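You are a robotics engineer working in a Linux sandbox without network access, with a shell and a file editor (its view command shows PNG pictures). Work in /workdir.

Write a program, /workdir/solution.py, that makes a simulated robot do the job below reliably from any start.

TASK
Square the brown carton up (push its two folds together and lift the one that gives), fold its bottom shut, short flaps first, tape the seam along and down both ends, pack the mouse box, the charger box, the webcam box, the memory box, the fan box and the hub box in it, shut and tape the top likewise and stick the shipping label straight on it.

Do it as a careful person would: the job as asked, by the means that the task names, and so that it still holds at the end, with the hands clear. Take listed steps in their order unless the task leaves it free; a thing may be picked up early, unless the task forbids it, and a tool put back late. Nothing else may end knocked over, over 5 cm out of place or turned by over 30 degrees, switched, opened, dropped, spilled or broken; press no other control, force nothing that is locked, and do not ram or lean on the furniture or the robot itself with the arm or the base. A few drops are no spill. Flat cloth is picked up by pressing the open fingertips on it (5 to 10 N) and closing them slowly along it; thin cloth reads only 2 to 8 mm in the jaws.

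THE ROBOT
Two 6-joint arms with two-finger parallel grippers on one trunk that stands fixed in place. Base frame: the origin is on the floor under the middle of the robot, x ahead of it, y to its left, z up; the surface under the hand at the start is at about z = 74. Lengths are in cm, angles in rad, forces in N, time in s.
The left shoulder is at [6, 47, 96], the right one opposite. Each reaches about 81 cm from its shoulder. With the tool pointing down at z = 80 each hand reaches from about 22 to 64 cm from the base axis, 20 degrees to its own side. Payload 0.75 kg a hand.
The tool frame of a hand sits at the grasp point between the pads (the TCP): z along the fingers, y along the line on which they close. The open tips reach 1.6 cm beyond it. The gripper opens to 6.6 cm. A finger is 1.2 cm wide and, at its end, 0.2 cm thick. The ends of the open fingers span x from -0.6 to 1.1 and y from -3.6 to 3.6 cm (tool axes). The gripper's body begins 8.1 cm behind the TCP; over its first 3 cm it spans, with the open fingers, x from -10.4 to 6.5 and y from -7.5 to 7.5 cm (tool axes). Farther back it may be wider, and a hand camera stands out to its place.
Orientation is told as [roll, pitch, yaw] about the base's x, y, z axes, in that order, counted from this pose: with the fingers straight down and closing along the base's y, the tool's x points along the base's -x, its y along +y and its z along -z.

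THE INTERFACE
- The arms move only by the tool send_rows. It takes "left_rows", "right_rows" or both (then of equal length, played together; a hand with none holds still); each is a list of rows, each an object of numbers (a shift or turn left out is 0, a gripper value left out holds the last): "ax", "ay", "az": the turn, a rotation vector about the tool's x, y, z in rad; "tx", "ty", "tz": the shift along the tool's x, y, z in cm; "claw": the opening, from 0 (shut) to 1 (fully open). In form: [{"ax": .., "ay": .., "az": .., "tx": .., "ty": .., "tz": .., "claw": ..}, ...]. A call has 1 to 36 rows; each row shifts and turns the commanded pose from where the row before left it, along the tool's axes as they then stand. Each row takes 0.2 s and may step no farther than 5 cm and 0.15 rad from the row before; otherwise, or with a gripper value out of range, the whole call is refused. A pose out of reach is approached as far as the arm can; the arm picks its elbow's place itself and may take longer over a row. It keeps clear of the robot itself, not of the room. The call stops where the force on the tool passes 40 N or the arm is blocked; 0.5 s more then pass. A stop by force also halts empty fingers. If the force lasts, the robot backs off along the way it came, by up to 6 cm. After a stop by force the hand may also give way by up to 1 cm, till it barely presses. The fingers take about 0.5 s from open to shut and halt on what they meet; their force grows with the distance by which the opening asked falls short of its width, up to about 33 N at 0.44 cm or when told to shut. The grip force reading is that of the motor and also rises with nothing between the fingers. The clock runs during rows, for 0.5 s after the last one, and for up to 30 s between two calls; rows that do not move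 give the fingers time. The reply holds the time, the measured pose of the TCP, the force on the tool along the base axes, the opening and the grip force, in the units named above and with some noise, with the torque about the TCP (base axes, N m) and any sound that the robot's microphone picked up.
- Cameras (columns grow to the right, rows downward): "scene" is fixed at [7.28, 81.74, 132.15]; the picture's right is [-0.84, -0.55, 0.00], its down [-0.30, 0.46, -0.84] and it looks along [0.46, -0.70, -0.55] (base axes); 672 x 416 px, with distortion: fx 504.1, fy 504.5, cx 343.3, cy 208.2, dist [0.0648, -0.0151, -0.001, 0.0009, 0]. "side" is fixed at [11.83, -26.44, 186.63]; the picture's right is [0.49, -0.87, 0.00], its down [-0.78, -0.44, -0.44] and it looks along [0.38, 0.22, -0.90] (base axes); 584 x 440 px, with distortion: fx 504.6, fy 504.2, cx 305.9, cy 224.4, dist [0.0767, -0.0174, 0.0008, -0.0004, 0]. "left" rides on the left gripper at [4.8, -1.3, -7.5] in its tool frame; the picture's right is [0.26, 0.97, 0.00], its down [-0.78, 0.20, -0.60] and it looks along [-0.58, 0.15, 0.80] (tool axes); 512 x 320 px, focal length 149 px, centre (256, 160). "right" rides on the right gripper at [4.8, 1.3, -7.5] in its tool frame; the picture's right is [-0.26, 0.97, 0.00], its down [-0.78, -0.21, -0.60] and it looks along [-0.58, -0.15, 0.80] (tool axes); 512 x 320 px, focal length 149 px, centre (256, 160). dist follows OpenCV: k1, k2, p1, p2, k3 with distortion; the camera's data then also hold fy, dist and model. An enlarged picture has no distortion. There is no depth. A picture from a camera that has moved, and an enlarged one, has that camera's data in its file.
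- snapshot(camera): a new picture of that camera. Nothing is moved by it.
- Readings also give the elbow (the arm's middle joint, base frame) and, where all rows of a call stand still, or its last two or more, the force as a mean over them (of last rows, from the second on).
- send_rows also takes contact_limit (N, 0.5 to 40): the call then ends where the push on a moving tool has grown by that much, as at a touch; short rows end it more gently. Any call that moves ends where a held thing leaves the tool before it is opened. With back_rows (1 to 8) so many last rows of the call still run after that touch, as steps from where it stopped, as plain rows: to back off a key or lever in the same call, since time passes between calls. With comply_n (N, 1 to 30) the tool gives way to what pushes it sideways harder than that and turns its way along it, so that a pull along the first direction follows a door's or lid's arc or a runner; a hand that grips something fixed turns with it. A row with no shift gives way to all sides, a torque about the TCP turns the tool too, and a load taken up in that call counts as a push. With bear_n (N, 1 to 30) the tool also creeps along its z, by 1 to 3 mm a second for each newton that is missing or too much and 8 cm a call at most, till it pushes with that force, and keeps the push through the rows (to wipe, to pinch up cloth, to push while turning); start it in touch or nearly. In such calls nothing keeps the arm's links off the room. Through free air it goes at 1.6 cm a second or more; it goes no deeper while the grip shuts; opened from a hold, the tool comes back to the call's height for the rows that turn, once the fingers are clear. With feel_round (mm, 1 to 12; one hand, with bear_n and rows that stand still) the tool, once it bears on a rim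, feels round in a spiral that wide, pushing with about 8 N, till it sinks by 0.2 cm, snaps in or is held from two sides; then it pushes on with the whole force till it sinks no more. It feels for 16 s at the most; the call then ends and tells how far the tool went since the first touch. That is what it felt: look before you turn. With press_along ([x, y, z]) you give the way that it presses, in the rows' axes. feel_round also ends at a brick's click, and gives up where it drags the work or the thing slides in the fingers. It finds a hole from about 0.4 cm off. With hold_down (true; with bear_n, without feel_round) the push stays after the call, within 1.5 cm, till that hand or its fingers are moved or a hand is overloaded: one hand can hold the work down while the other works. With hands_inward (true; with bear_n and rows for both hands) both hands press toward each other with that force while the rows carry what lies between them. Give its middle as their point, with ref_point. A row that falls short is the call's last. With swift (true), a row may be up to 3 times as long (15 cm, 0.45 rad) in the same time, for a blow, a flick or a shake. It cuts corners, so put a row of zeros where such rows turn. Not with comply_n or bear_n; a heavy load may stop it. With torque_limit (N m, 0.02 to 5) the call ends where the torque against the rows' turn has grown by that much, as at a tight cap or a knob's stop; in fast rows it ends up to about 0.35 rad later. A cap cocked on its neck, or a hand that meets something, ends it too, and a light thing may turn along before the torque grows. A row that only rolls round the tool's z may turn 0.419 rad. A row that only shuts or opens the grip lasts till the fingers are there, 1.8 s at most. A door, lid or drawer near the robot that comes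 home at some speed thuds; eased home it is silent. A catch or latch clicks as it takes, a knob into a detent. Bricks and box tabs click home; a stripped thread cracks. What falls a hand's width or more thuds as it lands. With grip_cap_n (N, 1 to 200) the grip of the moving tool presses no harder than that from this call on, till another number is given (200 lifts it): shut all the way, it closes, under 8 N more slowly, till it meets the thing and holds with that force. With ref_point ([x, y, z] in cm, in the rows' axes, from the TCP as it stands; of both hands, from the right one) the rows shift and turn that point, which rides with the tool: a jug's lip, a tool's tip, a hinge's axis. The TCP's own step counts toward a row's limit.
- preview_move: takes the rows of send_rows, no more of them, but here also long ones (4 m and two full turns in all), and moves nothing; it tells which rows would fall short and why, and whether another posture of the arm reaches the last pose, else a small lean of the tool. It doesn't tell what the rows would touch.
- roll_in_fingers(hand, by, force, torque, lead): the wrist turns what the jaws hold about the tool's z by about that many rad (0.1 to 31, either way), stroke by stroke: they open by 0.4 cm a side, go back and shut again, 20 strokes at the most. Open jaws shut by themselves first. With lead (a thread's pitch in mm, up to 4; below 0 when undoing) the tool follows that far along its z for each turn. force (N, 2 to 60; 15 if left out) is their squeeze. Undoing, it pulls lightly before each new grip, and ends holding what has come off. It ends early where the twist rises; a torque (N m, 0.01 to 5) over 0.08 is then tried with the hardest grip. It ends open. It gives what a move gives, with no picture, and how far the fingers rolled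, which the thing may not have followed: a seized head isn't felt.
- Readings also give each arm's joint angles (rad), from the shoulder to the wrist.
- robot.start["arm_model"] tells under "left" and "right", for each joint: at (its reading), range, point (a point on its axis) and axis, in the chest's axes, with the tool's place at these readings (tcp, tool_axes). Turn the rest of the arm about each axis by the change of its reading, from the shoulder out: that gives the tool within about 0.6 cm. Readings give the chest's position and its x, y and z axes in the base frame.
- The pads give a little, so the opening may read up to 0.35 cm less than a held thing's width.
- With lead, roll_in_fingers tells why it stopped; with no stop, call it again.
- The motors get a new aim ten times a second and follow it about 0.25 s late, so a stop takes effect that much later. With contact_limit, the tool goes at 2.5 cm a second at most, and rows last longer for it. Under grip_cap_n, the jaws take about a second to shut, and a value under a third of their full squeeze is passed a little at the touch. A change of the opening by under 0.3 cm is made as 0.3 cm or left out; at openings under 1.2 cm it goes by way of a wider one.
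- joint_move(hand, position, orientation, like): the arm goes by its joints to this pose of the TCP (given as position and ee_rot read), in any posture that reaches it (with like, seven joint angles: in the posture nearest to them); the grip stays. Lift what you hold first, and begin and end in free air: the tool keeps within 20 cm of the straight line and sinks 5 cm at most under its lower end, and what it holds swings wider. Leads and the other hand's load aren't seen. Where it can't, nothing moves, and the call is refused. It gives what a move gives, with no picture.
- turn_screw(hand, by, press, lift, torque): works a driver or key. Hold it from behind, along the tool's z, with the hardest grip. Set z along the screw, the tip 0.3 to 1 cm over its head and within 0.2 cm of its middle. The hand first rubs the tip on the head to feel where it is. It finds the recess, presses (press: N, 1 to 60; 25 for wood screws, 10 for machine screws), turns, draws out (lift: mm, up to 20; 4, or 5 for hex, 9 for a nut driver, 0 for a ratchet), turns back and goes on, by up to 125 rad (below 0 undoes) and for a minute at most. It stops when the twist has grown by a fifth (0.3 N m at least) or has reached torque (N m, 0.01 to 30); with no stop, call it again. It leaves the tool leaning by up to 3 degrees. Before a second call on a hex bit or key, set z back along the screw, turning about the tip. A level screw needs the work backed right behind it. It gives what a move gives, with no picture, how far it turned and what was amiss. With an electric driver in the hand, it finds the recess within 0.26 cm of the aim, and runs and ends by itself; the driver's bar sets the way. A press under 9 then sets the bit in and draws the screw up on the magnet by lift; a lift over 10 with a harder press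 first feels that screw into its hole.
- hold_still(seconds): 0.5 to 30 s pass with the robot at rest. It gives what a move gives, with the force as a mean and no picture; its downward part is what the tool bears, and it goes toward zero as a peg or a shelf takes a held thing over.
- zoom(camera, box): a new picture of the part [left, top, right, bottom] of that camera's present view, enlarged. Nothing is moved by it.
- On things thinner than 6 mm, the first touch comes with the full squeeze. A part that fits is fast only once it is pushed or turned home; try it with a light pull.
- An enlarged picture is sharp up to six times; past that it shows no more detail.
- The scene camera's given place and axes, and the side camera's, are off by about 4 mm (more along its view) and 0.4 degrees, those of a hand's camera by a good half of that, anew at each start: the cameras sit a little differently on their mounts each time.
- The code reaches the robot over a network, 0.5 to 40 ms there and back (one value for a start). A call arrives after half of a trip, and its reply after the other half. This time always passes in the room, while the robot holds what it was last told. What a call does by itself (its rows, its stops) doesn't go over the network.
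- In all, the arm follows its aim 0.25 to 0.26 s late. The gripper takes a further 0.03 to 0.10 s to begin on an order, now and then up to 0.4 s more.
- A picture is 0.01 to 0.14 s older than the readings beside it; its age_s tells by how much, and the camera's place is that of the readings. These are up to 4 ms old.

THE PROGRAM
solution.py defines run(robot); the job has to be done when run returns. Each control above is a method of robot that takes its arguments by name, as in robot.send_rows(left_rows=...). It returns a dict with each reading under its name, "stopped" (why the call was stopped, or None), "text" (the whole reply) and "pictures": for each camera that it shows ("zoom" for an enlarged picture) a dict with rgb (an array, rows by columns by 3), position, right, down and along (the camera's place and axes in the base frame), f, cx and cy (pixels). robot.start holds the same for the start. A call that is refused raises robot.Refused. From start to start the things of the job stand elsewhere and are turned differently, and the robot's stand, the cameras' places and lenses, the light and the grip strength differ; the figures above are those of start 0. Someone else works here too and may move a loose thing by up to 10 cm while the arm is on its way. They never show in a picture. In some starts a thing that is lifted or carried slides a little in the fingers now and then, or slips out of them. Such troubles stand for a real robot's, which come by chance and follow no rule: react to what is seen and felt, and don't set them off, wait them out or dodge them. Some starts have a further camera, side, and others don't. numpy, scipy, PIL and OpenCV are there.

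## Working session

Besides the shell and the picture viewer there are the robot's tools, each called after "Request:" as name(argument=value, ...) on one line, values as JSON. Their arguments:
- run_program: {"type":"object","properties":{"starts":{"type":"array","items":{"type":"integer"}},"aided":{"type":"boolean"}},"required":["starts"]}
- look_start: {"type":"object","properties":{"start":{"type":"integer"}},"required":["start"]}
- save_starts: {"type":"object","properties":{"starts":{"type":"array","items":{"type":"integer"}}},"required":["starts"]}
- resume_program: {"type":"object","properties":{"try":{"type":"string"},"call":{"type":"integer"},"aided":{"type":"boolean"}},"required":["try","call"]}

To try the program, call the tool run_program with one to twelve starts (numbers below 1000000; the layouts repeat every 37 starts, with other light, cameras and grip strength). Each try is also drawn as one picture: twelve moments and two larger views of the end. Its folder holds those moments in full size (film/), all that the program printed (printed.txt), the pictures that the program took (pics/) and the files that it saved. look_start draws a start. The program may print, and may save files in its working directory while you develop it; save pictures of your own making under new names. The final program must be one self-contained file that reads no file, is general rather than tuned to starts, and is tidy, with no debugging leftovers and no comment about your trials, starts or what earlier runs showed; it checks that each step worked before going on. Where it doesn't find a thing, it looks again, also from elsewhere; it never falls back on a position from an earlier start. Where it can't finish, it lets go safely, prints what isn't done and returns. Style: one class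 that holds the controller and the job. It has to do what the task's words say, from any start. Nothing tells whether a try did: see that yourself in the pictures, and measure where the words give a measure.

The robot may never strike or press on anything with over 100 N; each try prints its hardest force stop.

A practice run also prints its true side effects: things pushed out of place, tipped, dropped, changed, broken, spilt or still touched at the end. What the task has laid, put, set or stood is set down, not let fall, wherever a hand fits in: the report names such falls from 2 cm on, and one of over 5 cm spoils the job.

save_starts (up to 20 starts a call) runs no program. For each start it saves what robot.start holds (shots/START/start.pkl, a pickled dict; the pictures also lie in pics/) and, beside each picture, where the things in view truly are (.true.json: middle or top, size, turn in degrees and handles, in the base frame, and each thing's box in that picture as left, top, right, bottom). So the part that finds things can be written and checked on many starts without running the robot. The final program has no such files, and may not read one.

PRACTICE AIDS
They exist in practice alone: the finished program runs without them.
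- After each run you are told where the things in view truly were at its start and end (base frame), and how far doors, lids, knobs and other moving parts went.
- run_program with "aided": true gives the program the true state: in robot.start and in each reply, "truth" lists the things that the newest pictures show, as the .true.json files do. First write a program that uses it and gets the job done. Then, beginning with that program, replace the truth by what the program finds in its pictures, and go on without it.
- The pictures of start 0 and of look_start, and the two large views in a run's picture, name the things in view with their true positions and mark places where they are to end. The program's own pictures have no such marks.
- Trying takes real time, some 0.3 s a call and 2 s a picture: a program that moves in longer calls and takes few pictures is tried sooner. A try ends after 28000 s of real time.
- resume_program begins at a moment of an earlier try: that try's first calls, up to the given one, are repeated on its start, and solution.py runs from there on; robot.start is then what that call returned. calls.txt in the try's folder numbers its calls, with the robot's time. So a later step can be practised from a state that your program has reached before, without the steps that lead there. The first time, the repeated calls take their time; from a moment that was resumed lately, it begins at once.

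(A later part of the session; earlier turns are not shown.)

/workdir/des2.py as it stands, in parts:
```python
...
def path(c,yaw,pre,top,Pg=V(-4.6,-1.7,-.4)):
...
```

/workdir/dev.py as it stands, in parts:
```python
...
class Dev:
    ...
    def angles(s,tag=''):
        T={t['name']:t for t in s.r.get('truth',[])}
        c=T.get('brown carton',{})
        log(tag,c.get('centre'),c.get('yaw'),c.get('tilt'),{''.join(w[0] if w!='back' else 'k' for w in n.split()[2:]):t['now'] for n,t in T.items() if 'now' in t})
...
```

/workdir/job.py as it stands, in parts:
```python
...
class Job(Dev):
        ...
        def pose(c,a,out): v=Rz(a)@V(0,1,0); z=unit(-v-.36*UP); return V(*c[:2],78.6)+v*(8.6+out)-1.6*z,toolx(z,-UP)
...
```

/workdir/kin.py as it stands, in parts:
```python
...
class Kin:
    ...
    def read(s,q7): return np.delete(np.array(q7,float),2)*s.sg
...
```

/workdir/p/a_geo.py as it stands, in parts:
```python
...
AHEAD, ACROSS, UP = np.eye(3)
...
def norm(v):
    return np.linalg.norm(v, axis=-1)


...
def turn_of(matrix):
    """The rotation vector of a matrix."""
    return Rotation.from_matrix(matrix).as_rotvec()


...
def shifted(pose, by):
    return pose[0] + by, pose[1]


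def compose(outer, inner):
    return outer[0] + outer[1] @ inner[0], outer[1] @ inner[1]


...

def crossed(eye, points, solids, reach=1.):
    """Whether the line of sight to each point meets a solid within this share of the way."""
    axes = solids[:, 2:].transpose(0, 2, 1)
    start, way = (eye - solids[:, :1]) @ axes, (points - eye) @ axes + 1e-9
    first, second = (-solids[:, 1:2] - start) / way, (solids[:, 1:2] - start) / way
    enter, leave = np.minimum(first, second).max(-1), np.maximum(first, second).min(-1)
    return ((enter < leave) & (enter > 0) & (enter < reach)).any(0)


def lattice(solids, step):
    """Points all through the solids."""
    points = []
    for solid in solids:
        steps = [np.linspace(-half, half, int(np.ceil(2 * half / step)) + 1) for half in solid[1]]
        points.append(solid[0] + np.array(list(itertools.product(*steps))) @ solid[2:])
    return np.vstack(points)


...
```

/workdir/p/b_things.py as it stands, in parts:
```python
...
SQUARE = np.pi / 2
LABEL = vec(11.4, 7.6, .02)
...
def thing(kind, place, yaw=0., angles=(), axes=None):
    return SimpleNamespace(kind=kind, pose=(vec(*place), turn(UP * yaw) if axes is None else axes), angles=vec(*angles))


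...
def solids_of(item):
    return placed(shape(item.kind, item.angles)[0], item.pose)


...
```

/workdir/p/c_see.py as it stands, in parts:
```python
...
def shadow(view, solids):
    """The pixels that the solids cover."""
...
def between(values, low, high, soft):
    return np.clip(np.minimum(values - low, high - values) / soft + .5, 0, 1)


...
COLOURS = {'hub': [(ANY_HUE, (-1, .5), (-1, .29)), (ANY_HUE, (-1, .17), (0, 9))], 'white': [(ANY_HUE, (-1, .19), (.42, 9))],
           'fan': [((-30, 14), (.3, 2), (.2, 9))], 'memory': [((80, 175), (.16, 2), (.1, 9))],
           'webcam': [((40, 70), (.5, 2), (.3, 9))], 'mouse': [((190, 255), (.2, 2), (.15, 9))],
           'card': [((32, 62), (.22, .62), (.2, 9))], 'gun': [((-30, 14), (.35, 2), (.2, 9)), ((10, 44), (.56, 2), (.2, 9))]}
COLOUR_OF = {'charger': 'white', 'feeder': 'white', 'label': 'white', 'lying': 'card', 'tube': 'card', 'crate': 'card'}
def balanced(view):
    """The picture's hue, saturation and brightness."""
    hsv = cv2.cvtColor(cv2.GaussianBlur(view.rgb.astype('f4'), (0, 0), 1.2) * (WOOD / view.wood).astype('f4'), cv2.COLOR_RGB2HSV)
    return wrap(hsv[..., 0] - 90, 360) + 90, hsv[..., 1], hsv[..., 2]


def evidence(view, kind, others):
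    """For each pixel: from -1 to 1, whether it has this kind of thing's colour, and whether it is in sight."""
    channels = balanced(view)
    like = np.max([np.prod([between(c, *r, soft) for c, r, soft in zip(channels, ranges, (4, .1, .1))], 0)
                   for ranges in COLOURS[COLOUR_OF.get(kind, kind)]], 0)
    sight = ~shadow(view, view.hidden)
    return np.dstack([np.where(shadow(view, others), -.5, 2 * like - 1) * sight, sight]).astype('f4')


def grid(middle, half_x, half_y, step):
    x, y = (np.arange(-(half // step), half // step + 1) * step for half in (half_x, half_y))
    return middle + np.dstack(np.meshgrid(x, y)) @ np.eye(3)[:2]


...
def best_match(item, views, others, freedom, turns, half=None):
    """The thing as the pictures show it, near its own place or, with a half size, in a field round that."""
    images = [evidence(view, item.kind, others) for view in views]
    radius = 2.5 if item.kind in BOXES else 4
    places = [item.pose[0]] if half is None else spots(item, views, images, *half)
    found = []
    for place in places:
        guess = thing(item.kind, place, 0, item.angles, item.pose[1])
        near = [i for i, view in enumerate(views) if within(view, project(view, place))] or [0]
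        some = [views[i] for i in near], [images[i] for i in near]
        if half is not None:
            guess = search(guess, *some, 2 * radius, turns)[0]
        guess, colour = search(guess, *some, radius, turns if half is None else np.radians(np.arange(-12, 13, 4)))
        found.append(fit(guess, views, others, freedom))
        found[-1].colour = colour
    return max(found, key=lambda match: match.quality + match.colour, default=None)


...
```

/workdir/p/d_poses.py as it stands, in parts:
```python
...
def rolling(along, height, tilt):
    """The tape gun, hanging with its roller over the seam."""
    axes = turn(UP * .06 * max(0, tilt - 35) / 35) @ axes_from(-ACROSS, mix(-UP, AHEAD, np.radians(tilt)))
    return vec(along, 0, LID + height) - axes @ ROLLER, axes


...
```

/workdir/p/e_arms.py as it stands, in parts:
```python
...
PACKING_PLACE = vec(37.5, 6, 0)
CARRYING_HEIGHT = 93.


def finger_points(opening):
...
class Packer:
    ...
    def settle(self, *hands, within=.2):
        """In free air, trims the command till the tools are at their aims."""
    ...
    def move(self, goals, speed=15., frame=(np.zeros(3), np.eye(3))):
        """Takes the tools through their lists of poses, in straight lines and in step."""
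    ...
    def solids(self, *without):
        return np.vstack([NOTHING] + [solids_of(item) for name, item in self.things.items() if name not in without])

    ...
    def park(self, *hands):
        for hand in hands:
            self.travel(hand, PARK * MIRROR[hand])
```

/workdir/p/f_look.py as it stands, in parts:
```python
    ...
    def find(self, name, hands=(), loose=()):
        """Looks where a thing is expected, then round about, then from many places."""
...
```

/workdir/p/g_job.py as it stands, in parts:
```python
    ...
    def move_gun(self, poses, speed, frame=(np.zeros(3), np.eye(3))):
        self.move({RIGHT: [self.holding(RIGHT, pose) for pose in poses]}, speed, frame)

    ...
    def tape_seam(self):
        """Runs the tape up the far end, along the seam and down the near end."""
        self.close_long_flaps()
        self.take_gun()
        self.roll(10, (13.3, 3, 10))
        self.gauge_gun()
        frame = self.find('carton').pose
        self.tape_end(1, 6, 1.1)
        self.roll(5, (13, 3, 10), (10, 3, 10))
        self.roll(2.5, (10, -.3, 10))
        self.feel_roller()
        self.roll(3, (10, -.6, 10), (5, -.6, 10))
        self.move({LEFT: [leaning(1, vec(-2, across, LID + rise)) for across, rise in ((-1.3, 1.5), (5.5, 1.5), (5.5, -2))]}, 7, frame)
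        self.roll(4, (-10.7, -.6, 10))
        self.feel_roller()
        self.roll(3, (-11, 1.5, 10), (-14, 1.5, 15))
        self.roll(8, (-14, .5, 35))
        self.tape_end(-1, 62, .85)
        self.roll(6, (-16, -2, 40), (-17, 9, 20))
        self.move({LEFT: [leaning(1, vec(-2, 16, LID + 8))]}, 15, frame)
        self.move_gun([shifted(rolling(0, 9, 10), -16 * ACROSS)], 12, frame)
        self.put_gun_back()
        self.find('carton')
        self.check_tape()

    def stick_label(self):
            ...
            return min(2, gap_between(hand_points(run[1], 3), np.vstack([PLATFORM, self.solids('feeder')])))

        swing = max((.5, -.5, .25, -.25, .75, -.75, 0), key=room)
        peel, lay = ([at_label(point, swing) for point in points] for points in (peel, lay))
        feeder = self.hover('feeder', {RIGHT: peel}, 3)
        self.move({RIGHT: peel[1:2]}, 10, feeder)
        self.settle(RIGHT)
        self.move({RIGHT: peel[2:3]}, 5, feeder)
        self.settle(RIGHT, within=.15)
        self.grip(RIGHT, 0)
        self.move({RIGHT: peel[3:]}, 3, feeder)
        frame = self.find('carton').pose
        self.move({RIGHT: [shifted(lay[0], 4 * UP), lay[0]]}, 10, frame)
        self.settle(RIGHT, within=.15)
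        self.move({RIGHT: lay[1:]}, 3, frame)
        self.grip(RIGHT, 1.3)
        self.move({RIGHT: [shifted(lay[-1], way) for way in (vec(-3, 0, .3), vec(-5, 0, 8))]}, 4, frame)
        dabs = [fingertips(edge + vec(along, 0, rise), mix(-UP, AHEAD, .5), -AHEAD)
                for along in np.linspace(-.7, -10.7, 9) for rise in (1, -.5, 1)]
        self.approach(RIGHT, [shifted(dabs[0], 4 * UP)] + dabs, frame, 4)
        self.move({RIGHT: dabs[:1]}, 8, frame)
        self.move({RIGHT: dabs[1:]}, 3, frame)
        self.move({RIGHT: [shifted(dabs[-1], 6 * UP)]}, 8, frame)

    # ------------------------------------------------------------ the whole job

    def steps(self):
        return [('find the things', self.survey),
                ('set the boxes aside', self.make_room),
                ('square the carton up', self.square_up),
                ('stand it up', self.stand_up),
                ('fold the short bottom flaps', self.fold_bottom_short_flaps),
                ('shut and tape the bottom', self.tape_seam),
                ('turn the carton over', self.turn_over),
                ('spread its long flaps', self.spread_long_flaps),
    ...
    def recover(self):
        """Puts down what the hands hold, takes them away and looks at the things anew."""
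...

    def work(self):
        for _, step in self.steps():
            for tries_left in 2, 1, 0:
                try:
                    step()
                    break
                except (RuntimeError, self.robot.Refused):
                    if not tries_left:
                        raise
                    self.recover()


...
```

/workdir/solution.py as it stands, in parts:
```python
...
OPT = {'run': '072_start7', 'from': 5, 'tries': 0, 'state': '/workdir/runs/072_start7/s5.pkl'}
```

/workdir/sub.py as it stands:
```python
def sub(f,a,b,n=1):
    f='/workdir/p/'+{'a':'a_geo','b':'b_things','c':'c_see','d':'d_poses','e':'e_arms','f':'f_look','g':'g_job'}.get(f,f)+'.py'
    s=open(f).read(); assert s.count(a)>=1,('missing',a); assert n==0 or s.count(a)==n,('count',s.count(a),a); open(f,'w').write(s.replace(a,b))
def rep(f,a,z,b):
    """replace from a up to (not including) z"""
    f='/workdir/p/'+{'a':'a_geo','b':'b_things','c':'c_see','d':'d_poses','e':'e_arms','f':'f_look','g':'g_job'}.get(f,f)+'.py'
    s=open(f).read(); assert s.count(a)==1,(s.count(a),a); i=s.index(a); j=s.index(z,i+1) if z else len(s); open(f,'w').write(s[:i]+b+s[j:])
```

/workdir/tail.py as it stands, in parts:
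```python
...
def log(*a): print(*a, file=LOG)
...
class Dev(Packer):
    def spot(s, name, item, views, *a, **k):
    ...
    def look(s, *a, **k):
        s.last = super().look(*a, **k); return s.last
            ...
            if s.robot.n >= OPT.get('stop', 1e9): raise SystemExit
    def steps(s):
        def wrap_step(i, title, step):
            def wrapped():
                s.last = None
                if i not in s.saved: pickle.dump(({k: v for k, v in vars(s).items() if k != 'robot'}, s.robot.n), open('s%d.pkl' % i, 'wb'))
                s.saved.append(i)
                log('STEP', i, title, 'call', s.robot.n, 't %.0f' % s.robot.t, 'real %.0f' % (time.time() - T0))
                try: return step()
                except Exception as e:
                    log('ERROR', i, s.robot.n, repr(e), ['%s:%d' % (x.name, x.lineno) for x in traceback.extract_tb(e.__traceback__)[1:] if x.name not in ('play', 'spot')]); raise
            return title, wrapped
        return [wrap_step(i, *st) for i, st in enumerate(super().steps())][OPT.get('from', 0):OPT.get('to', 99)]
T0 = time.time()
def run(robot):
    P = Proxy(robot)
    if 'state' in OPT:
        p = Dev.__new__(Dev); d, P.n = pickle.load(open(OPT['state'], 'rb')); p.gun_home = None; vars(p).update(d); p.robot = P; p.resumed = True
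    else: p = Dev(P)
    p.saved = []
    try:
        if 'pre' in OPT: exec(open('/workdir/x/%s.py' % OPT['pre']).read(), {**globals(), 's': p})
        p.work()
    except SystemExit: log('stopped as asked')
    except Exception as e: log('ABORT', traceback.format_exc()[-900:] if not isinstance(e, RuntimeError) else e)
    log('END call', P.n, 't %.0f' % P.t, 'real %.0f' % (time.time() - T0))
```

View /workdir/v/m.png

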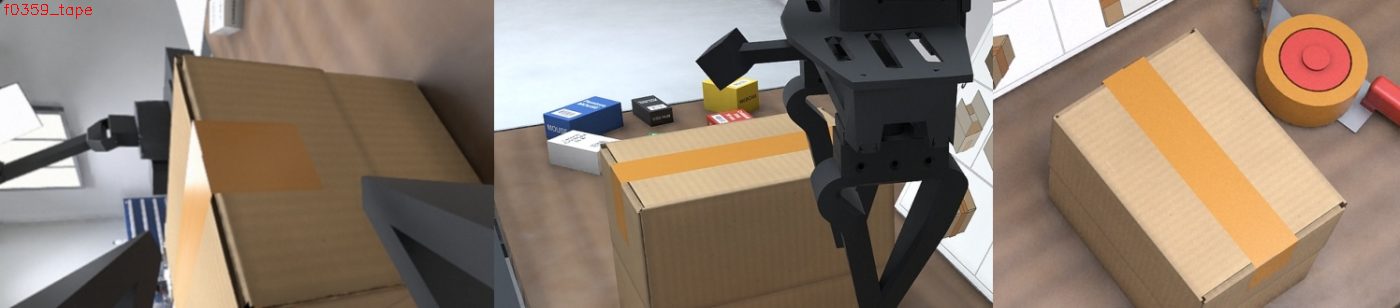

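```bash
cd /workdir && cat > /tmp/e.py <<'EOF'
import sys; sys.path.insert(0,'/workdir')
from sub import sub, rep
rep('a', "def crossed(eye", "def lattice(", '''def crossings(eye, points, solids, reach=1.):
    """For each solid, whether the line of sight to each point meets it within this share of the way."""
    axes = solids[:, 2:].transpose(0, 2, 1)
    start, way = (eye - solids[:, :1]) @ axes, (points - eye) @ axes + 1e-9
    first, second = (-solids[:, 1:2] - start) / way, (solids[:, 1:2] - start) / way
    enter, leave = np.minimum(first, second).max(-1), np.maximum(first, second).min(-1)
    return (enter < leave) & (enter > 0) & (enter < reach)


def crossed(eye, points, solids, reach=1.):
    return crossings(eye, points, solids, reach).any(0)


''')
rep('c', "def evidence(view", "def grid(", '''def evidence(view, item, others):
    """For each pixel: from -1 to 1, whether it has the thing's colour, and whether it is in sight."""
    channels = balanced(view)
    like = np.max([np.prod([between(c, *r, soft) for c, r, soft in zip(channels, ranges, (4, .1, .1))], 0)
                   for ranges in COLOURS[COLOUR_OF.get(item.kind, item.kind)]], 0)
    eye, points = view.pose[0], lattice(solids_of(item), 4)
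    in_line, in_front = (crossings(eye, points, others, reach).any(1) for reach in (9, 1 - 1 / norm(points - eye)))
    sight = ~shadow(view, view.hidden)
    return np.dstack([np.where(shadow(view, others[in_front | ~in_line]), -.5, 2 * like - 1) * sight, sight]).astype('f4')


''')
sub('c', "evidence(view, item.kind, others) for", "evidence(view, item, others) for")
sub('g', "self.move_gun([shifted(rolling(0, 9, 10), -16 * ACROSS)], 12, frame)", "self.move_gun([shifted(rolling(-8, 12, -40), -16 * ACROSS)], 15, frame)")
rep('g', "        frame = self.find('carton').pose\n        self.move({RIGHT: [shifted(lay[0], 4 * UP)", "        self.settle(RIGHT, within=.15)\n        self.move({RIGHT: lay[1:]}", '''        frame = self.find('carton').pose
        self.move({RIGHT: [shifted(lay[0], 4 * UP), lay[0]]}, 10, frame)
''')
sub('g', """        self.move({RIGHT: [shifted(dabs[-1], 6 * UP)]}, 8, frame)
""", """        self.move({RIGHT: [shifted(dabs[-1], 6 * UP)]}, 8, frame)
        self.park(RIGHT)
        self.check_label(edge - LABEL[0] / 2 * AHEAD)

    def check_label(self, place):
        carton = self.find('carton')
        carton.angles[1:] = SQUARE
        place, axes = compose(carton.pose, (place, np.eye(3)))
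        label = self.spot('label', thing('label', place, axes=axes), self.look(place, 11))
        if not label or norm(turn_of(label.pose[1] @ axes.T)) > .15:
            raise RuntimeError('the label does not lie straight on the carton')
""")
rep('g', "    def work(self):", "def run(robot)", '''    def attempt(self, *actions):
        """Whether the actions went through."""
        try:
            for action in actions:
                action()
        except Exception as trouble:
            print('Trouble:', trouble)
            return False
        return True

    def work(self):
        steps = self.steps()
        for done, (_, step) in enumerate(steps):
            if not self.attempt(step) and not any(self.attempt(self.recover, step) for _ in range(RETRIES)):
                self.attempt(self.recover)
                return print('Not done:', '; '.join(title for title, _ in steps[done:]))


''')
sub('e', "CARRYING_HEIGHT = 93.\n", "CARRYING_HEIGHT = 93.\nRETRIES = 3\n")
s=open('/workdir/build').read()
s=s.replace('''    src=src.replace('for tries_left in 2, 1, 0:','for tries_left in range(OPT.get("tries", 2), -1, -1):')\n''','''    if 'tries' in O: src=re.sub(r'RETRIES = \\d+','RETRIES = %d'%O['tries'],src)\n''')
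open('/workdir/build','w').write(s)
s=open('/workdir/tail.py').read()
s=s.replace("    def steps(s):\n", '''    def recover(s):
        if OPT.get('tries') == 0: raise SystemExit
        log('RECOVER', s.robot.n)
        try: return super().recover()
        except Exception as e:
            log('ERROR rec', s.robot.n, repr(e), ['%s:%d' % (x.name, x.lineno) for x in traceback.extract_tb(e.__traceback__)[1:] if x.name not in ('play', 'spot')]); raise
    def steps(s):
''')
open('/workdir/tail.py','w').write(s)
EOF
python3 /tmp/e.py; cat sm; ./build keep=1 tries=1; nproc; free -g | head -2; df -h /workdir | tail -1
```

```text
#!/bin/bash
# summary of all starts of the newest (or given) run
R=${1:-$(ls -t /workdir/runs | head -1 | cut -d_ -f1)}
for d in $(ls -d /workdir/runs/${R}_* | sort -t_ -k2.6n); do echo "== $(basename $d): $(grep STEP $d/log.txt | tail -1 | cut -c1-60) | $(tail -1 $d/log.txt | cut -c1-60)"; grep -E "ERROR|STOPPED|REFUSED|MISS|NOTHING|Traceback|Error:|out of reach" $d/log.txt | grep -v ABORT | cut -c1-${W:-230} | head -${N:-6}; done
2
               total        used        free      shared  buff/cache   available
Mem:               3           0           3           0           0           3
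/dev/vda        252G  3.6G   78G   5% /
```

Request:
run_program(starts=[0,2,3,5,8], aided=true)

```text
start 0: the program ran to its end; ended at 378 s after 269 calls; force stops 0; side effects: none; picture: runs/083_start0/film.png
truly, at the start (base frame, cm): brown carton middle [39.1, 2.4, 74.2], turned -73.0 degrees; mouse box middle [54.9, 21.6, 75.9], turned -101.0 degrees; brown carton inside top [34.8, 1.1, 82.3], turned -73.0 degrees; charger box middle [32.4, 23.2, 75.7], turned 78.0 degrees; webcam box middle [65.2, -10.1, 76.3], turned -109.0 degrees; memory box middle [42.1, 21.8, 75.0], turned -161.0 degrees; fan box middle [36.3, 41.8, 75.2], turned 177.0 degrees; hub box middle [66.7, 40.3, 75.2], turned -7.0 degrees; shipping label middle [47.0, -50.6, 81.5], turned -83.0 degrees; brown carton back bottom flap middle [35.1, -15.5, 75.1], turned to 0.0 degrees (shut 90.0, open 0.0); brown carton back wall middle [43.8, -12.8, 75.1], turned to 178.0 degrees (shut 90.0, open 0.0); brown carton front bottom flap middle [30.4, -0.2, 74.2], turned to 0.0 degrees (shut 90.0, open 0.0); brown carton left bottom flap middle [29.9, 2.8, 74.8], turned to 0.0 degrees (shut 90.0, open 0.0); brown carton left wall middle [38.2, 5.3, 74.8], turned to 2.0 degrees (shut 90.0, open 0.0); brown carton back top flap middle [52.5, -10.2, 75.1], turned to 0.0 degrees (shut 90.0, open 0.0); brown carton front top flap middle [47.8, 5.1, 74.2], turned to 0.0 degrees (shut 90.0, open 0.0)
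truly, at the end (base frame, cm): brown carton middle [39.1, 2.5, 74.2], turned -73.0 degrees; mouse box middle [35.8, 60.4, 75.9], turned 60.0 degrees; brown carton inside top [34.8, 1.1, 82.3], turned -73.0 degrees; charger box middle [50.8, 60.4, 75.7], turned 150.0 degrees; webcam box middle [59.5, 60.1, 78.7], turned -34.0 degrees; memory box middle [43.1, 50.8, 75.0], turned -1.0 degrees; fan box middle [36.3, 41.8, 75.2], turned 177.0 degrees; hub box middle [59.3, 60.3, 75.2], turned -4.0 degrees; shipping label middle [47.0, -50.6, 81.5], turned -83.0 degrees; label feeder middle [49.6, -50.3, 77.7], turned -83.0 degrees; red tape gun middle [44.0, -31.2, 76.9], turned -1.0 degrees
truly, parts that move: brown carton back bottom flap turns from 90 (shut) to 0 (open) degrees: 0 at the start, 0 to 0 on the way, 0 at the end; brown carton back wall turns from 90 (shut) to 0 (open) degrees: 178 at the start, 178 to 178 on the way, 178 at the end; brown carton front bottom flap turns from 90 (shut) to 0 (open) degrees: 0 at the start, 0 to 0 on the way, 0 at the end; brown carton left bottom flap turns from 90 (shut) to 0 (open) degrees: 0 at the start, 0 to 0 on the way, 0 at the end; brown carton left wall turns from 90 (shut) to 0 (open) degrees: 2 at the start, 2 to 2 on the way, 2 at the end; brown carton back top flap turns from 90 (shut) to 0 (open) degrees: 0 at the start, 0 to 0 on the way, 0 at the end; brown carton front top flap turns from 90 (shut) to 0 (open) degrees: 0 at the start, 0 to 0 on the way, 0 at the end; brown carton left top flap turns from 90 (shut) to 0 (open) degrees: 0 at the start, 0 to 0 on the way, 0 at the end
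Trouble: there is no room for the fingers at the webcam box
Trouble: neither hand can take the hub box
Not done: set the boxes aside; square the carton up; stand it up; fold the short bottom flaps; shut and tape the bottom; turn the carton over; spread its long flaps; pack the hub box; pack the fan box; pack the memory box; pack the webcam box; pack the mouse box; pack the charger box; fold the short top flaps; push the carton to the tape gun; shut and tape the top; stick the label on; take the hands away

start 2: the program ran to its end; ended at 446 s after 298 calls; force stops 0; side effects: none; picture: runs/083_start2/film.png
truly, at the start (base frame, cm): brown carton middle [42.0, 12.6, 74.2], turned -89.0 degrees; mouse box middle [36.4, 30.5, 75.9], turned -1.0 degrees; brown carton inside top [37.5, 12.5, 82.3], turned -89.0 degrees; charger box middle [41.8, 40.4, 75.7], turned -80.0 degrees; webcam box middle [49.4, 29.5, 76.3], turned -32.0 degrees; memory box middle [69.6, 39.2, 75.0], turned 28.0 degrees; fan box middle [56.1, 42.7, 75.2], turned -35.0 degrees; hub box middle [61.8, 15.4, 75.2], turned 8.0 degrees; shipping label middle [57.3, -41.5, 81.5], turned -74.0 degrees; brown carton back bottom flap middle [33.1, -3.5, 75.1], turned to 0.0 degrees (shut 90.0, open 0.0); brown carton back wall middle [42.2, -3.4, 75.1], turned to 178.0 degrees (shut 90.0, open 0.0); brown carton back top flap middle [51.4, -3.2, 75.1], turned to 0.0 degrees (shut 90.0, open 0.0); brown carton front bottom flap middle [32.8, 12.5, 74.2], turned to 0.0 degrees (shut 90.0, open 0.0); red tape gun middle [45.2, -20.8, 76.9], turned -5.0 degrees; brown carton left bottom flap middle [33.2, 15.5, 74.8], turned to 0.0 degrees (shut 90.0, open 0.0); brown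 carton left wall middle [41.9, 15.6, 74.8], turned to 2.0 degrees (shut 90.0, open 0.0)
truly, at the end (base frame, cm): brown carton middle [45.5, 19.5, 74.2], turned -99.0 degrees; mouse box middle [46.1, 59.7, 75.9], turned 90.0 degrees; brown carton inside top [41.1, 20.2, 82.4], turned -99.0 degrees; charger box middle [41.8, 40.4, 75.7], turned -80.0 degrees; webcam box middle [55.0, 53.7, 76.3], turned -31.0 degrees; memory box middle [43.0, 50.9, 75.0], turned 90.0 degrees; fan box middle [56.1, 42.7, 75.2], turned -35.0 degrees; hub box middle [35.4, 58.3, 75.2], turned -151.0 degrees; shipping label middle [57.3, -41.5, 81.5], turned -74.0 degrees; brown carton left bottom flap middle [38.5, 31.7, 82.4], turned to 0.7 degrees (shut 90.0, open 0.0); brown carton front bottom flap middle [36.5, 20.9, 74.2], turned to -0.0 degrees (shut 90.0, open 0.0); brown carton back bottom flap middle [36.5, 20.7, 90.4], turned to 1.5 degrees (shut 90.0, open 0.0); brown carton right bottom flap middle [35.2, 9.6, 82.4], turned to 0.0 degrees (shut 90.0, open 0.0); brown carton left wall middle [47.2, 30.5, 82.4], turned to 89.2 degrees (shut 90.0, open 0.0); brown carton back wall middle [45.5, 19.3, 90.5], turned to 90.8 degrees (shut 90.0, open 0.0); brown carton right wall middle [43.8, 8.3, 82.4], turned to 89.2 degrees (shut 90.0, open 0.0)
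truly, parts that move: brown carton back bottom flap turns from 90 (shut) to 0 (open) degrees: 0 at the start, 0 to 3.4 on the way, 1.5 at the end; brown carton back wall turns from 90 (shut) to 0 (open) degrees: 178 at the start, 45 to 178 on the way, 90.8 at the end; brown carton back top flap turns from 90 (shut) to 0 (open) degrees: 0 at the start, 0 to 0 on the way, 0 at the end; brown carton front bottom flap turns from 90 (shut) to 0 (open) degrees: 0 at the start, -1.1 to 0.1 on the way, -0 at the end; brown carton left bottom flap turns from 90 (shut) to 0 (open) degrees: 0 at the start, 0 to 1.5 on the way, 0.7 at the end; brown carton left wall turns from 90 (shut) to 0 (open) degrees: 2 at the start, 2 to 107.6 on the way, 89.2 at the end; brown carton left top flap turns from 90 (shut) to 0 (open) degrees: 0 at the start, 0 to 0 on the way, 0 at the end; brown carton front top flap turns from 90 (shut) to 0 (open) degrees: 0 at the start, 0 to 0.3 on the way, 0.3 at the end
Trouble: the memory box is not in the fingers
Trouble: a pose is out of reach
Trouble: a pose is out of reach
Trouble: the arm finds no free way
Not done: square the carton up; stand it up; fold the short bottom flaps; shut and tape the bottom; turn the carton over; spread its long flaps; pack the hub box; pack the fan box; pack the memory box; pack the webcam box; pack the mouse box; pack the charger box; fold the short top flaps; push the carton to the tape gun; shut and tape the top; stick the label on; take the hands away

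start 3: the program ran to its end; ended at 245 s after 142 calls; force stops 0; side effects: none; picture: runs/083_start3/film.png
truly, at the start (base frame, cm): brown carton middle [42.5, 5.9, 74.2], turned -77.0 degrees; mouse box middle [42.3, 24.4, 75.9], turned 79.0 degrees; brown carton inside top [38.2, 4.9, 82.3], turned -77.0 degrees; charger box middle [55.9, 46.9, 75.7], turned 85.0 degrees; webcam box middle [59.0, 33.6, 76.3], turned 60.0 degrees; memory box middle [46.5, 37.8, 75.0], turned -180.0 degrees; fan box middle [57.5, 20.2, 75.2], turned -49.0 degrees; hub box middle [35.9, 35.6, 75.2], turned -171.0 degrees; shipping label middle [61.4, -43.8, 81.5], turned -104.0 degrees; brown carton back bottom flap middle [37.2, -11.7, 75.1], turned to 0.0 degrees (shut 90.0, open 0.0); brown carton front bottom flap middle [33.6, 3.8, 74.2], turned to 0.0 degrees (shut 90.0, open 0.0); brown carton left bottom flap middle [33.3, 6.9, 74.8], turned to 0.0 degrees (shut 90.0, open 0.0); brown carton back wall middle [46.1, -9.7, 75.1], turned to 178.0 degrees (shut 90.0, open 0.0); brown carton left wall middle [41.9, 8.8, 74.8], turned to 2.0 degrees (shut 90.0, open 0.0); brown carton back top flap middle [55.0, -7.6, 75.1], turned to 0.0 degrees (shut 90.0, open 0.0); brown carton front top flap middle [51.4, 7.9, 74.2], turned to 0.0 degrees (shut 90.0, open 0.0)
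truly, at the end (base frame, cm): brown carton middle [42.5, 5.9, 74.2], turned -77.0 degrees; mouse box middle [42.3, 24.4, 75.9], turned 79.0 degrees; brown carton inside top [38.2, 4.9, 82.3], turned -77.0 degrees; charger box middle [55.9, 46.9, 75.7], turned 85.0 degrees; webcam box middle [59.0, 33.6, 76.3], turned 60.0 degrees; memory box middle [46.5, 37.8, 75.0], turned -180.0 degrees; fan box middle [57.5, 20.2, 75.2], turned -49.0 degrees; hub box middle [35.9, 35.6, 75.2], turned -171.0 degrees; shipping label middle [61.4, -43.8, 81.5], turned -104.0 degrees
truly, parts that move: brown carton back bottom flap turns from 90 (shut) to 0 (open) degrees: 0 at the start, 0 to 0 on the way, 0 at the end; brown carton front bottom flap turns from 90 (shut) to 0 (open) degrees: 0 at the start, 0 to 0 on the way, 0 at the end; brown carton left bottom flap turns from 90 (shut) to 0 (open) degrees: 0 at the start, 0 to 0 on the way, 0 at the end; brown carton back wall turns from 90 (shut) to 0 (open) degrees: 178 at the start, 178 to 178 on the way, 178 at the end; brown carton left wall turns from 90 (shut) to 0 (open) degrees: 2 at the start, 2 to 2 on the way, 2 at the end; brown carton back top flap turns from 90 (shut) to 0 (open) degrees: 0 at the start, 0 to 0 on the way, 0 at the end; brown carton front top flap turns from 90 (shut) to 0 (open) degrees: 0 at the start, 0 to 0 on the way, 0 at the end; brown carton left top flap turns from 90 (shut) to 0 (open) degrees: 0 at the start, 0 to 0 on the way, 0 at the end
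Trouble: the charger is not to be seen
Trouble: the charger is not to be seen
Not done: find the things; set the boxes aside; square the carton up; stand it up; fold the short bottom flaps; shut and tape the bottom; turn the carton over; spread its long flaps; pack the hub box; pack the fan box; pack the memory box; pack the webcam box; pack the mouse box; pack the charger box; fold the short top flaps; push the carton to the tape gun; shut and tape the top; stick the label on; take the hands away

start 5: the program ran to its end; ended at 503 s after 307 calls; force stops 0; side effects: none; picture: runs/083_start5/film.png
truly, at the start (base frame, cm): brown carton middle [41.7, -3.6, 74.2], turned -82.0 degrees; mouse box middle [34.0, 18.5, 75.9], turned 46.0 degrees; brown carton inside top [37.3, -4.2, 82.3], turned -82.0 degrees; charger box middle [35.3, 33.2, 75.7], turned -143.0 degrees; webcam box middle [60.9, 9.8, 76.3], turned 8.0 degrees; memory box middle [54.3, 34.9, 75.0], turned -154.0 degrees; fan box middle [51.9, 13.5, 75.2], turned -48.0 degrees; hub box middle [69.4, 30.0, 75.2], turned 24.0 degrees; shipping label middle [48.9, -55.9, 81.5], turned -86.0 degrees; brown carton front bottom flap middle [32.7, -4.9, 74.2], turned to 0.0 degrees (shut 90.0, open 0.0); brown carton left bottom flap middle [32.6, -1.8, 74.8], turned to 0.0 degrees (shut 90.0, open 0.0); brown carton left wall middle [41.3, -0.6, 74.8], turned to 2.0 degrees (shut 90.0, open 0.0); brown carton back bottom flap middle [34.9, -20.7, 75.1], turned to 0.0 degrees (shut 90.0, open 0.0); brown carton back wall middle [43.9, -19.4, 75.1], turned to 178.0 degrees (shut 90.0, open 0.0); brown carton left top flap middle [49.9, 0.6, 74.8], turned to 0.0 degrees (shut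 90.0, open 0.0); brown carton front top flap middle [50.7, -2.3, 74.2], turned to 0.0 degrees (shut 90.0, open 0.0)
truly, at the end (base frame, cm): brown carton middle [41.7, -3.6, 74.2], turned -82.0 degrees; mouse box middle [43.4, 59.6, 75.9], turned 151.0 degrees; brown carton inside top [37.3, -4.2, 82.3], turned -82.0 degrees; charger box middle [35.3, 33.2, 75.7], turned -143.0 degrees; webcam box middle [60.9, 9.8, 76.3], turned 8.0 degrees; memory box middle [54.3, 34.9, 75.0], turned -154.0 degrees; fan box middle [47.7, 49.2, 75.2], turned -91.0 degrees; hub box middle [32.7, 59.9, 75.2], turned -121.0 degrees; shipping label middle [48.9, -55.9, 81.5], turned -86.0 degrees; label feeder middle [51.4, -55.8, 77.7], turned -86.0 degrees; red tape gun middle [49.7, -39.9, 76.9], turned 4.0 degrees; brown carton right bottom flap middle [35.7, -23.6, 74.5], turned to -0.0 degrees (shut 90.0, open 0.0)
truly, parts that move: brown carton front bottom flap turns from 90 (shut) to 0 (open) degrees: 0 at the start, 0 to 0 on the way, 0 at the end; brown carton left bottom flap turns from 90 (shut) to 0 (open) degrees: 0 at the start, 0 to 0 on the way, 0 at the end; brown carton left wall turns from 90 (shut) to 0 (open) degrees: 2 at the start, 2 to 2 on the way, 2 at the end; brown carton back bottom flap turns from 90 (shut) to 0 (open) degrees: 0 at the start, 0 to 0 on the way, 0 at the end; brown carton back wall turns from 90 (shut) to 0 (open) degrees: 178 at the start, 178 to 178 on the way, 178 at the end; brown carton left top flap turns from 90 (shut) to 0 (open) degrees: 0 at the start, 0 to 0 on the way, 0 at the end; brown carton front top flap turns from 90 (shut) to 0 (open) degrees: 0 at the start, 0 to 0 on the way, 0 at the end; brown carton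 back top flap turns from 90 (shut) to 0 (open) degrees: 0 at the start, 0 to 0 on the way, 0 at the end
Trouble: the hub is not to be seen
Trouble: the hub is not to be seen
Trouble: the hub is not to be seen
Not done: set the boxes aside; square the carton up; stand it up; fold the short bottom flaps; shut and tape the bottom; turn the carton over; spread its long flaps; pack the hub box; pack the fan box; pack the memory box; pack the webcam box; pack the mouse box; pack the charger box; fold the short top flaps; push the carton to the tape gun; shut and tape the top; stick the label on; take the hands away

start 8: the program ran to its end; ended at 1033 s after 713 calls; force stops 0; side effects: none; picture: runs/083_start8/film.png
truly, at the start (base frame, cm): brown carton middle [43.0, 8.0, 74.2], turned -90.0 degrees; mouse box middle [33.2, 27.2, 75.9], turned 12.0 degrees; brown carton inside top [38.5, 8.0, 82.3], turned -90.0 degrees; charger box middle [30.3, 40.2, 75.7], turned 48.0 degrees; webcam box middle [51.0, 28.0, 76.3], turned -36.0 degrees; memory box middle [66.5, 32.8, 75.0], turned 133.0 degrees; fan box middle [45.7, 41.0, 75.2], turned 129.0 degrees; hub box middle [63.4, 43.7, 75.2], turned 66.0 degrees; shipping label middle [53.5, -42.5, 81.5], turned -90.0 degrees; brown carton back bottom flap middle [33.9, -8.0, 75.1], turned to 0.0 degrees (shut 90.0, open 0.0); brown carton front bottom flap middle [33.9, 8.0, 74.2], turned to 0.0 degrees (shut 90.0, open 0.0); brown carton left bottom flap middle [34.3, 11.0, 74.8], turned to 0.0 degrees (shut 90.0, open 0.0); brown carton back wall middle [43.0, -8.0, 75.1], turned to 178.0 degrees (shut 90.0, open 0.0); brown carton left wall middle [43.0, 11.0, 74.8], turned to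 2.0 degrees (shut 90.0, open 0.0); brown carton back top flap middle [52.1, -8.0, 75.1], turned to 0.0 degrees (shut 90.0, open 0.0); brown carton front top flap middle [52.1, 8.0, 74.2], turned to 0.0 degrees (shut 90.0, open 0.0)
truly, at the end (base frame, cm): brown carton middle [38.5, -13.4, 79.2], turned -180.0 degrees; mouse box middle [38.4, -8.4, 76.2], turned -179.0 degrees; charger box middle [38.7, -7.9, 80.4], turned -178.0 degrees; webcam box middle [38.6, -0.5, 77.0], turned 97.0 degrees; memory box middle [31.9, -6.8, 75.7], turned -179.0 degrees; fan box middle [44.9, -9.2, 75.9], turned -91.0 degrees; hub box middle [44.7, -2.0, 75.9], turned 180.0 degrees; shipping label middle [39.0, -9.2, 84.5], turned -90.0 degrees; label feeder middle [56.1, -42.5, 77.7], turned -90.0 degrees; red tape gun middle [44.7, -26.9, 76.9], turned 0.0 degrees
truly, parts that move: brown carton back bottom flap turns from 90 (shut) to 0 (open) degrees: 0 at the start, -2.6 to 90.3 on the way, 90 at the end; brown carton front bottom flap turns from 90 (shut) to 0 (open) degrees: 0 at the start, -0.3 to 90.3 on the way, 90 at the end; brown carton left bottom flap turns from 90 (shut) to 0 (open) degrees: 0 at the start, 0 to 141.7 on the way, 89.7 at the end; brown carton back wall turns from 90 (shut) to 0 (open) degrees: 178 at the start, 45 to 178 on the way, 90.5 at the end; brown carton left wall turns from 90 (shut) to 0 (open) degrees: 2 at the start, 2 to 91.5 on the way, 89.5 at the end; brown carton back top flap turns from 90 (shut) to 0 (open) degrees: 0 at the start, -148.9 to 90.3 on the way, 90.2 at the end; brown carton front top flap turns from 90 (shut) to 0 (open) degrees: 0 at the start, -154.8 to 90.3 on the way, 90.2 at the end; brown carton left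 top flap turns from 90 (shut) to 0 (open) degrees: 0 at the start, 0 to 143.3 on the way, 89.9 at the end
```

```bash
cd /workdir && N=14 W=210 ./sm 083; grep -E "tape \[|spot label|spot gun" runs/083_start8/log.txt | cut -c1-170
```

```text
== 083_start0: STEP 1 set the boxes aside call 204 t 317 real 212 | END call 269 t 377 real 247
   124 MISS hub hub [58.69 59.98 75.2 ] yaw 111.9 q0.82 c0.26 moved 0.8 | err [-0.91 -0.32  0.  ] 21.9 tilt 0 | set_box_down:1254 move_box:1263 make_room:1271
   127 MISS hub hub [61.22 57.38 75.2 ] yaw 161.8 q0.56 c0.32 moved 3.1 | err [ 1.62 -2.92  0.  ] -18.2 tilt 0 | set_box_down:1254 move_box:1263 make_room:1271
ERROR 1 180 RuntimeError('there is no room for the fingers at the webcam box') ['make_room:1271', 'move_box:1262', 'take_box:1221']
ERROR 1 245 RuntimeError('neither hand can take the hub box') ['make_room:1271', 'move_box:1264']
== 083_start2: STEP 2 square the carton up call 285 t 426 real 274 | END call 298 t 446 real 284
ERROR 1 115 RuntimeError('the memory box is not in the fingers') ['make_room:1271', 'move_box:1262', 'take_box:1231']
   133 MISS memory memory [67.38 42.2  75.  ] yaw -64.9 q0.29 c0.11 moved 3.5 | err [ 1.78 -6.4   0.  ] -28.9 tilt 0 | recover:1788 recover:1912 <genexpr>:1803
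   208 MISS carton lying [45.55 19.78 74.  ] yaw -99.1 [ 3.  0.  0. -1.  0.] q0.45 c0.39 moved 1.0 | err [ 0.15  0.28 -0.2 ] -1.1 bab=1 baw=72 frb=-0 frt=0 leb=1 lew=108 rib=0 rit=0 riw=108 | square_up:1389
   211 MISS carton lying [45.32 19.77 74.  ] yaw -98.1 [ 3.  0.  0. -1.  0.] q0.47 c0.42 moved 0.9 | err [-0.08  0.27 -0.2 ] -0.1 bab=1 baw=72 frb=-0 leb=1 lew=108 rib=0 rit=0 riw=108 | square_up:1389
ERROR 2 261 RuntimeError('a pose is out of reach') ['square_up:1396', 'move:940']
ERROR 2 294 RuntimeError('a pose is out of reach') ['square_up:1384', 'approach:1009']
ERROR rec 298 RuntimeError('the arm finds no free way') ['recover:1786', 'park:1014', 'travel:1001', 'route:997']
== 083_start3: STEP 0 find the things call 72 t 124 real 99 | END call 142 t 244 real 167
   52 MISS charger charger [19.15 61.36 75.7 ] yaw 2.4 q0.59 c0.37 moved 50.0 | err [-36.75  14.46   0.  ] 7.4 tilt 0 | survey:1133
ERROR 0 52 RuntimeError('the charger is not to be seen') ['survey:1135']
   122 MISS charger charger [19.16 61.26 75.7 ] yaw 3.0 q0.59 c0.41 moved 49.9 | err [-36.74  14.36   0.  ] 8.0 tilt 0 | survey:1133
ERROR 0 122 RuntimeError('the charger is not to be seen') ['survey:1135']
== 083_start5: STEP 1 set the boxes aside call 52 t 104 real 95 | END call 307 t 503 real 290
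   107 MISS hub hub [29.93 57.89 75.2 ] yaw 160.5 q0.66 c0.20 moved 3.3 | err [-2.77 -2.01  0.  ] 11.5 tilt 0 | set_box_down:1254 move_box:1263 make_room:1271
   110 MISS hub hub [22.58 49.77 75.2 ] yaw 90.5 q0.52 c0.45 moved 14.2 | err [-10.12 -10.13   0.  ] 31.5 tilt 0 | set_box_down:1254 move_box:1263 make_room:1271
   159 MISS hub hub [22.55 25.95 75.2 ] yaw 90.9 q0.51 c0.43 moved 35.5 | err [-10.15 -33.95   0.  ] 31.9 tilt 0 | set_box_down:1254 move_box:1263 make_room:1271
ERROR 1 159 RuntimeError('the hub is not to be seen') ['make_room:1271', 'move_box:1263', 'set_box_down:1254', 'find:1084']
   183 MISS hub hub [34.11 57.98 75.2 ] yaw 133.3 q0.72 c0.19 moved 2.6 | err [ 1.41 -1.92  0.  ] -15.7 tilt 0 | recover:1788 recover:1912 <genexpr>:1803
   185 MISS hub hub [22.53 49.77 75.2 ] yaw 90.8 q0.49 c0.40 moved 14.3 | err [-10.17 -10.13   0.  ] 31.8 tilt 0 | recover:1788 recover:1912 <genexpr>:1803
   233 MISS hub hub [22.52 22.96 75.2 ] yaw 91.2 q0.45 c0.44 moved 38.4 | err [-10.18 -36.94   0.  ] 32.2 tilt 0 | recover:1788 recover:1912 <genexpr>:1803
ERROR rec 233 RuntimeError('the hub is not to be seen') ['recover:1788', 'find:1084']
   257 MISS hub hub [34.1 58.  75.2] yaw 133.3 q0.79 c0.19 moved 2.6 | err [ 1.4 -1.9  0. ] -15.7 tilt 0 | recover:1788 recover:1912 <module>:74
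   259 MISS hub hub [22.5  49.48 75.2 ] yaw 90.7 q0.48 c0.40 moved 14.5 | err [-10.2  -10.42   0.  ] 31.7 tilt 0 | recover:1788 recover:1912 <module>:74
   307 MISS hub hub [22.51 22.78 75.2 ] yaw 90.1 q0.50 c0.44 moved 38.5 | err [-10.19 -37.12   0.  ] 31.1 tilt 0 | recover:1788 recover:1912 <module>:74
ERROR rec 307 RuntimeError('the hub is not to be seen') ['recover:1788', 'find:1084']
== 083_start8: STEP 18 take the hands away call 713 t 1033 real 659 | END call 713 t 1033 real 659
   176 MISS carton tube [38.61  0.66 87.1 ] yaw -90.1 [4. 0. 0. 0. 0.] q0.65 c0.44 moved 0.7 | err [-0.23 -1.71  0.  ] 0.9 bab=0 bat=0 baw=100 frb=0 leb=1 lew=80 rib=0 rit=0 riw=80 | stand_up:1431
   460 MISS memory memory [34.19  3.96 75.8 ] yaw 72.6 q0.60 c0.20 moved 2.7 | err [ 2.59 -0.34  0.1 ] -18.4 tilt 0 | check_packed:1308 pack:1303
   52 spot gun gun [ 44.63 -27.24  76.9 ] yaw 0.2 q0.91 c0.79 moved 4.8 | err [-0.27  0.26  0.  ] 0.2 tilt 0 | survey:1133
   249 spot gun gun [ 44.71 -27.24  76.9 ] yaw -0.5 q0.93 c0.45 moved 0.1 | err [-0.19  0.26  0.  ] -0.5 tilt 0 | hover:1097 take_gun:1584 tape_seam:1682
   313 spot gun gun [ 44.71 -26.58  76.9 ] yaw -0.4 q0.93 c0.49 moved 0.7 | err [-0.19  0.22  0.  ] -0.4 tilt 0 | put_gun_back:1618 tape_seam:1700
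   tape [0.35 0.13 0.15 0.24 0.23 0.22 0.16 0.19 0.22 0.24 0.26 0.27 0.29 0.3  0.31 0.31 0.32 0.33]
   605 spot gun gun [ 44.7  -26.59  76.9 ] yaw -0.4 q0.94 c0.59 moved 0.0 | err [-0.2   0.21  0.  ] -0.4 tilt 0 | hover:1097 take_gun:1584 tape_seam:1682
   671 spot gun gun [ 44.52 -26.69  76.9 ] yaw -0.3 q0.93 c0.64 moved 0.6 | err [-0.18  0.21  0.  ] -0.3 tilt 0 | put_gun_back:1618 tape_seam:1700
   tape [0.34 0.22 0.24 0.26 0.24 0.23 0.16 0.19 0.22 0.23 0.25 0.27 0.28 0.3  0.3  0.31 0.31 0.33]
   713 spot label label [38.78 -9.05 84.55] yaw 0.4 q1.00 c0.71 moved 0.5 | err [-0.22  0.15  0.05] 0.4 | check_label:1746 stick_label:1740
```

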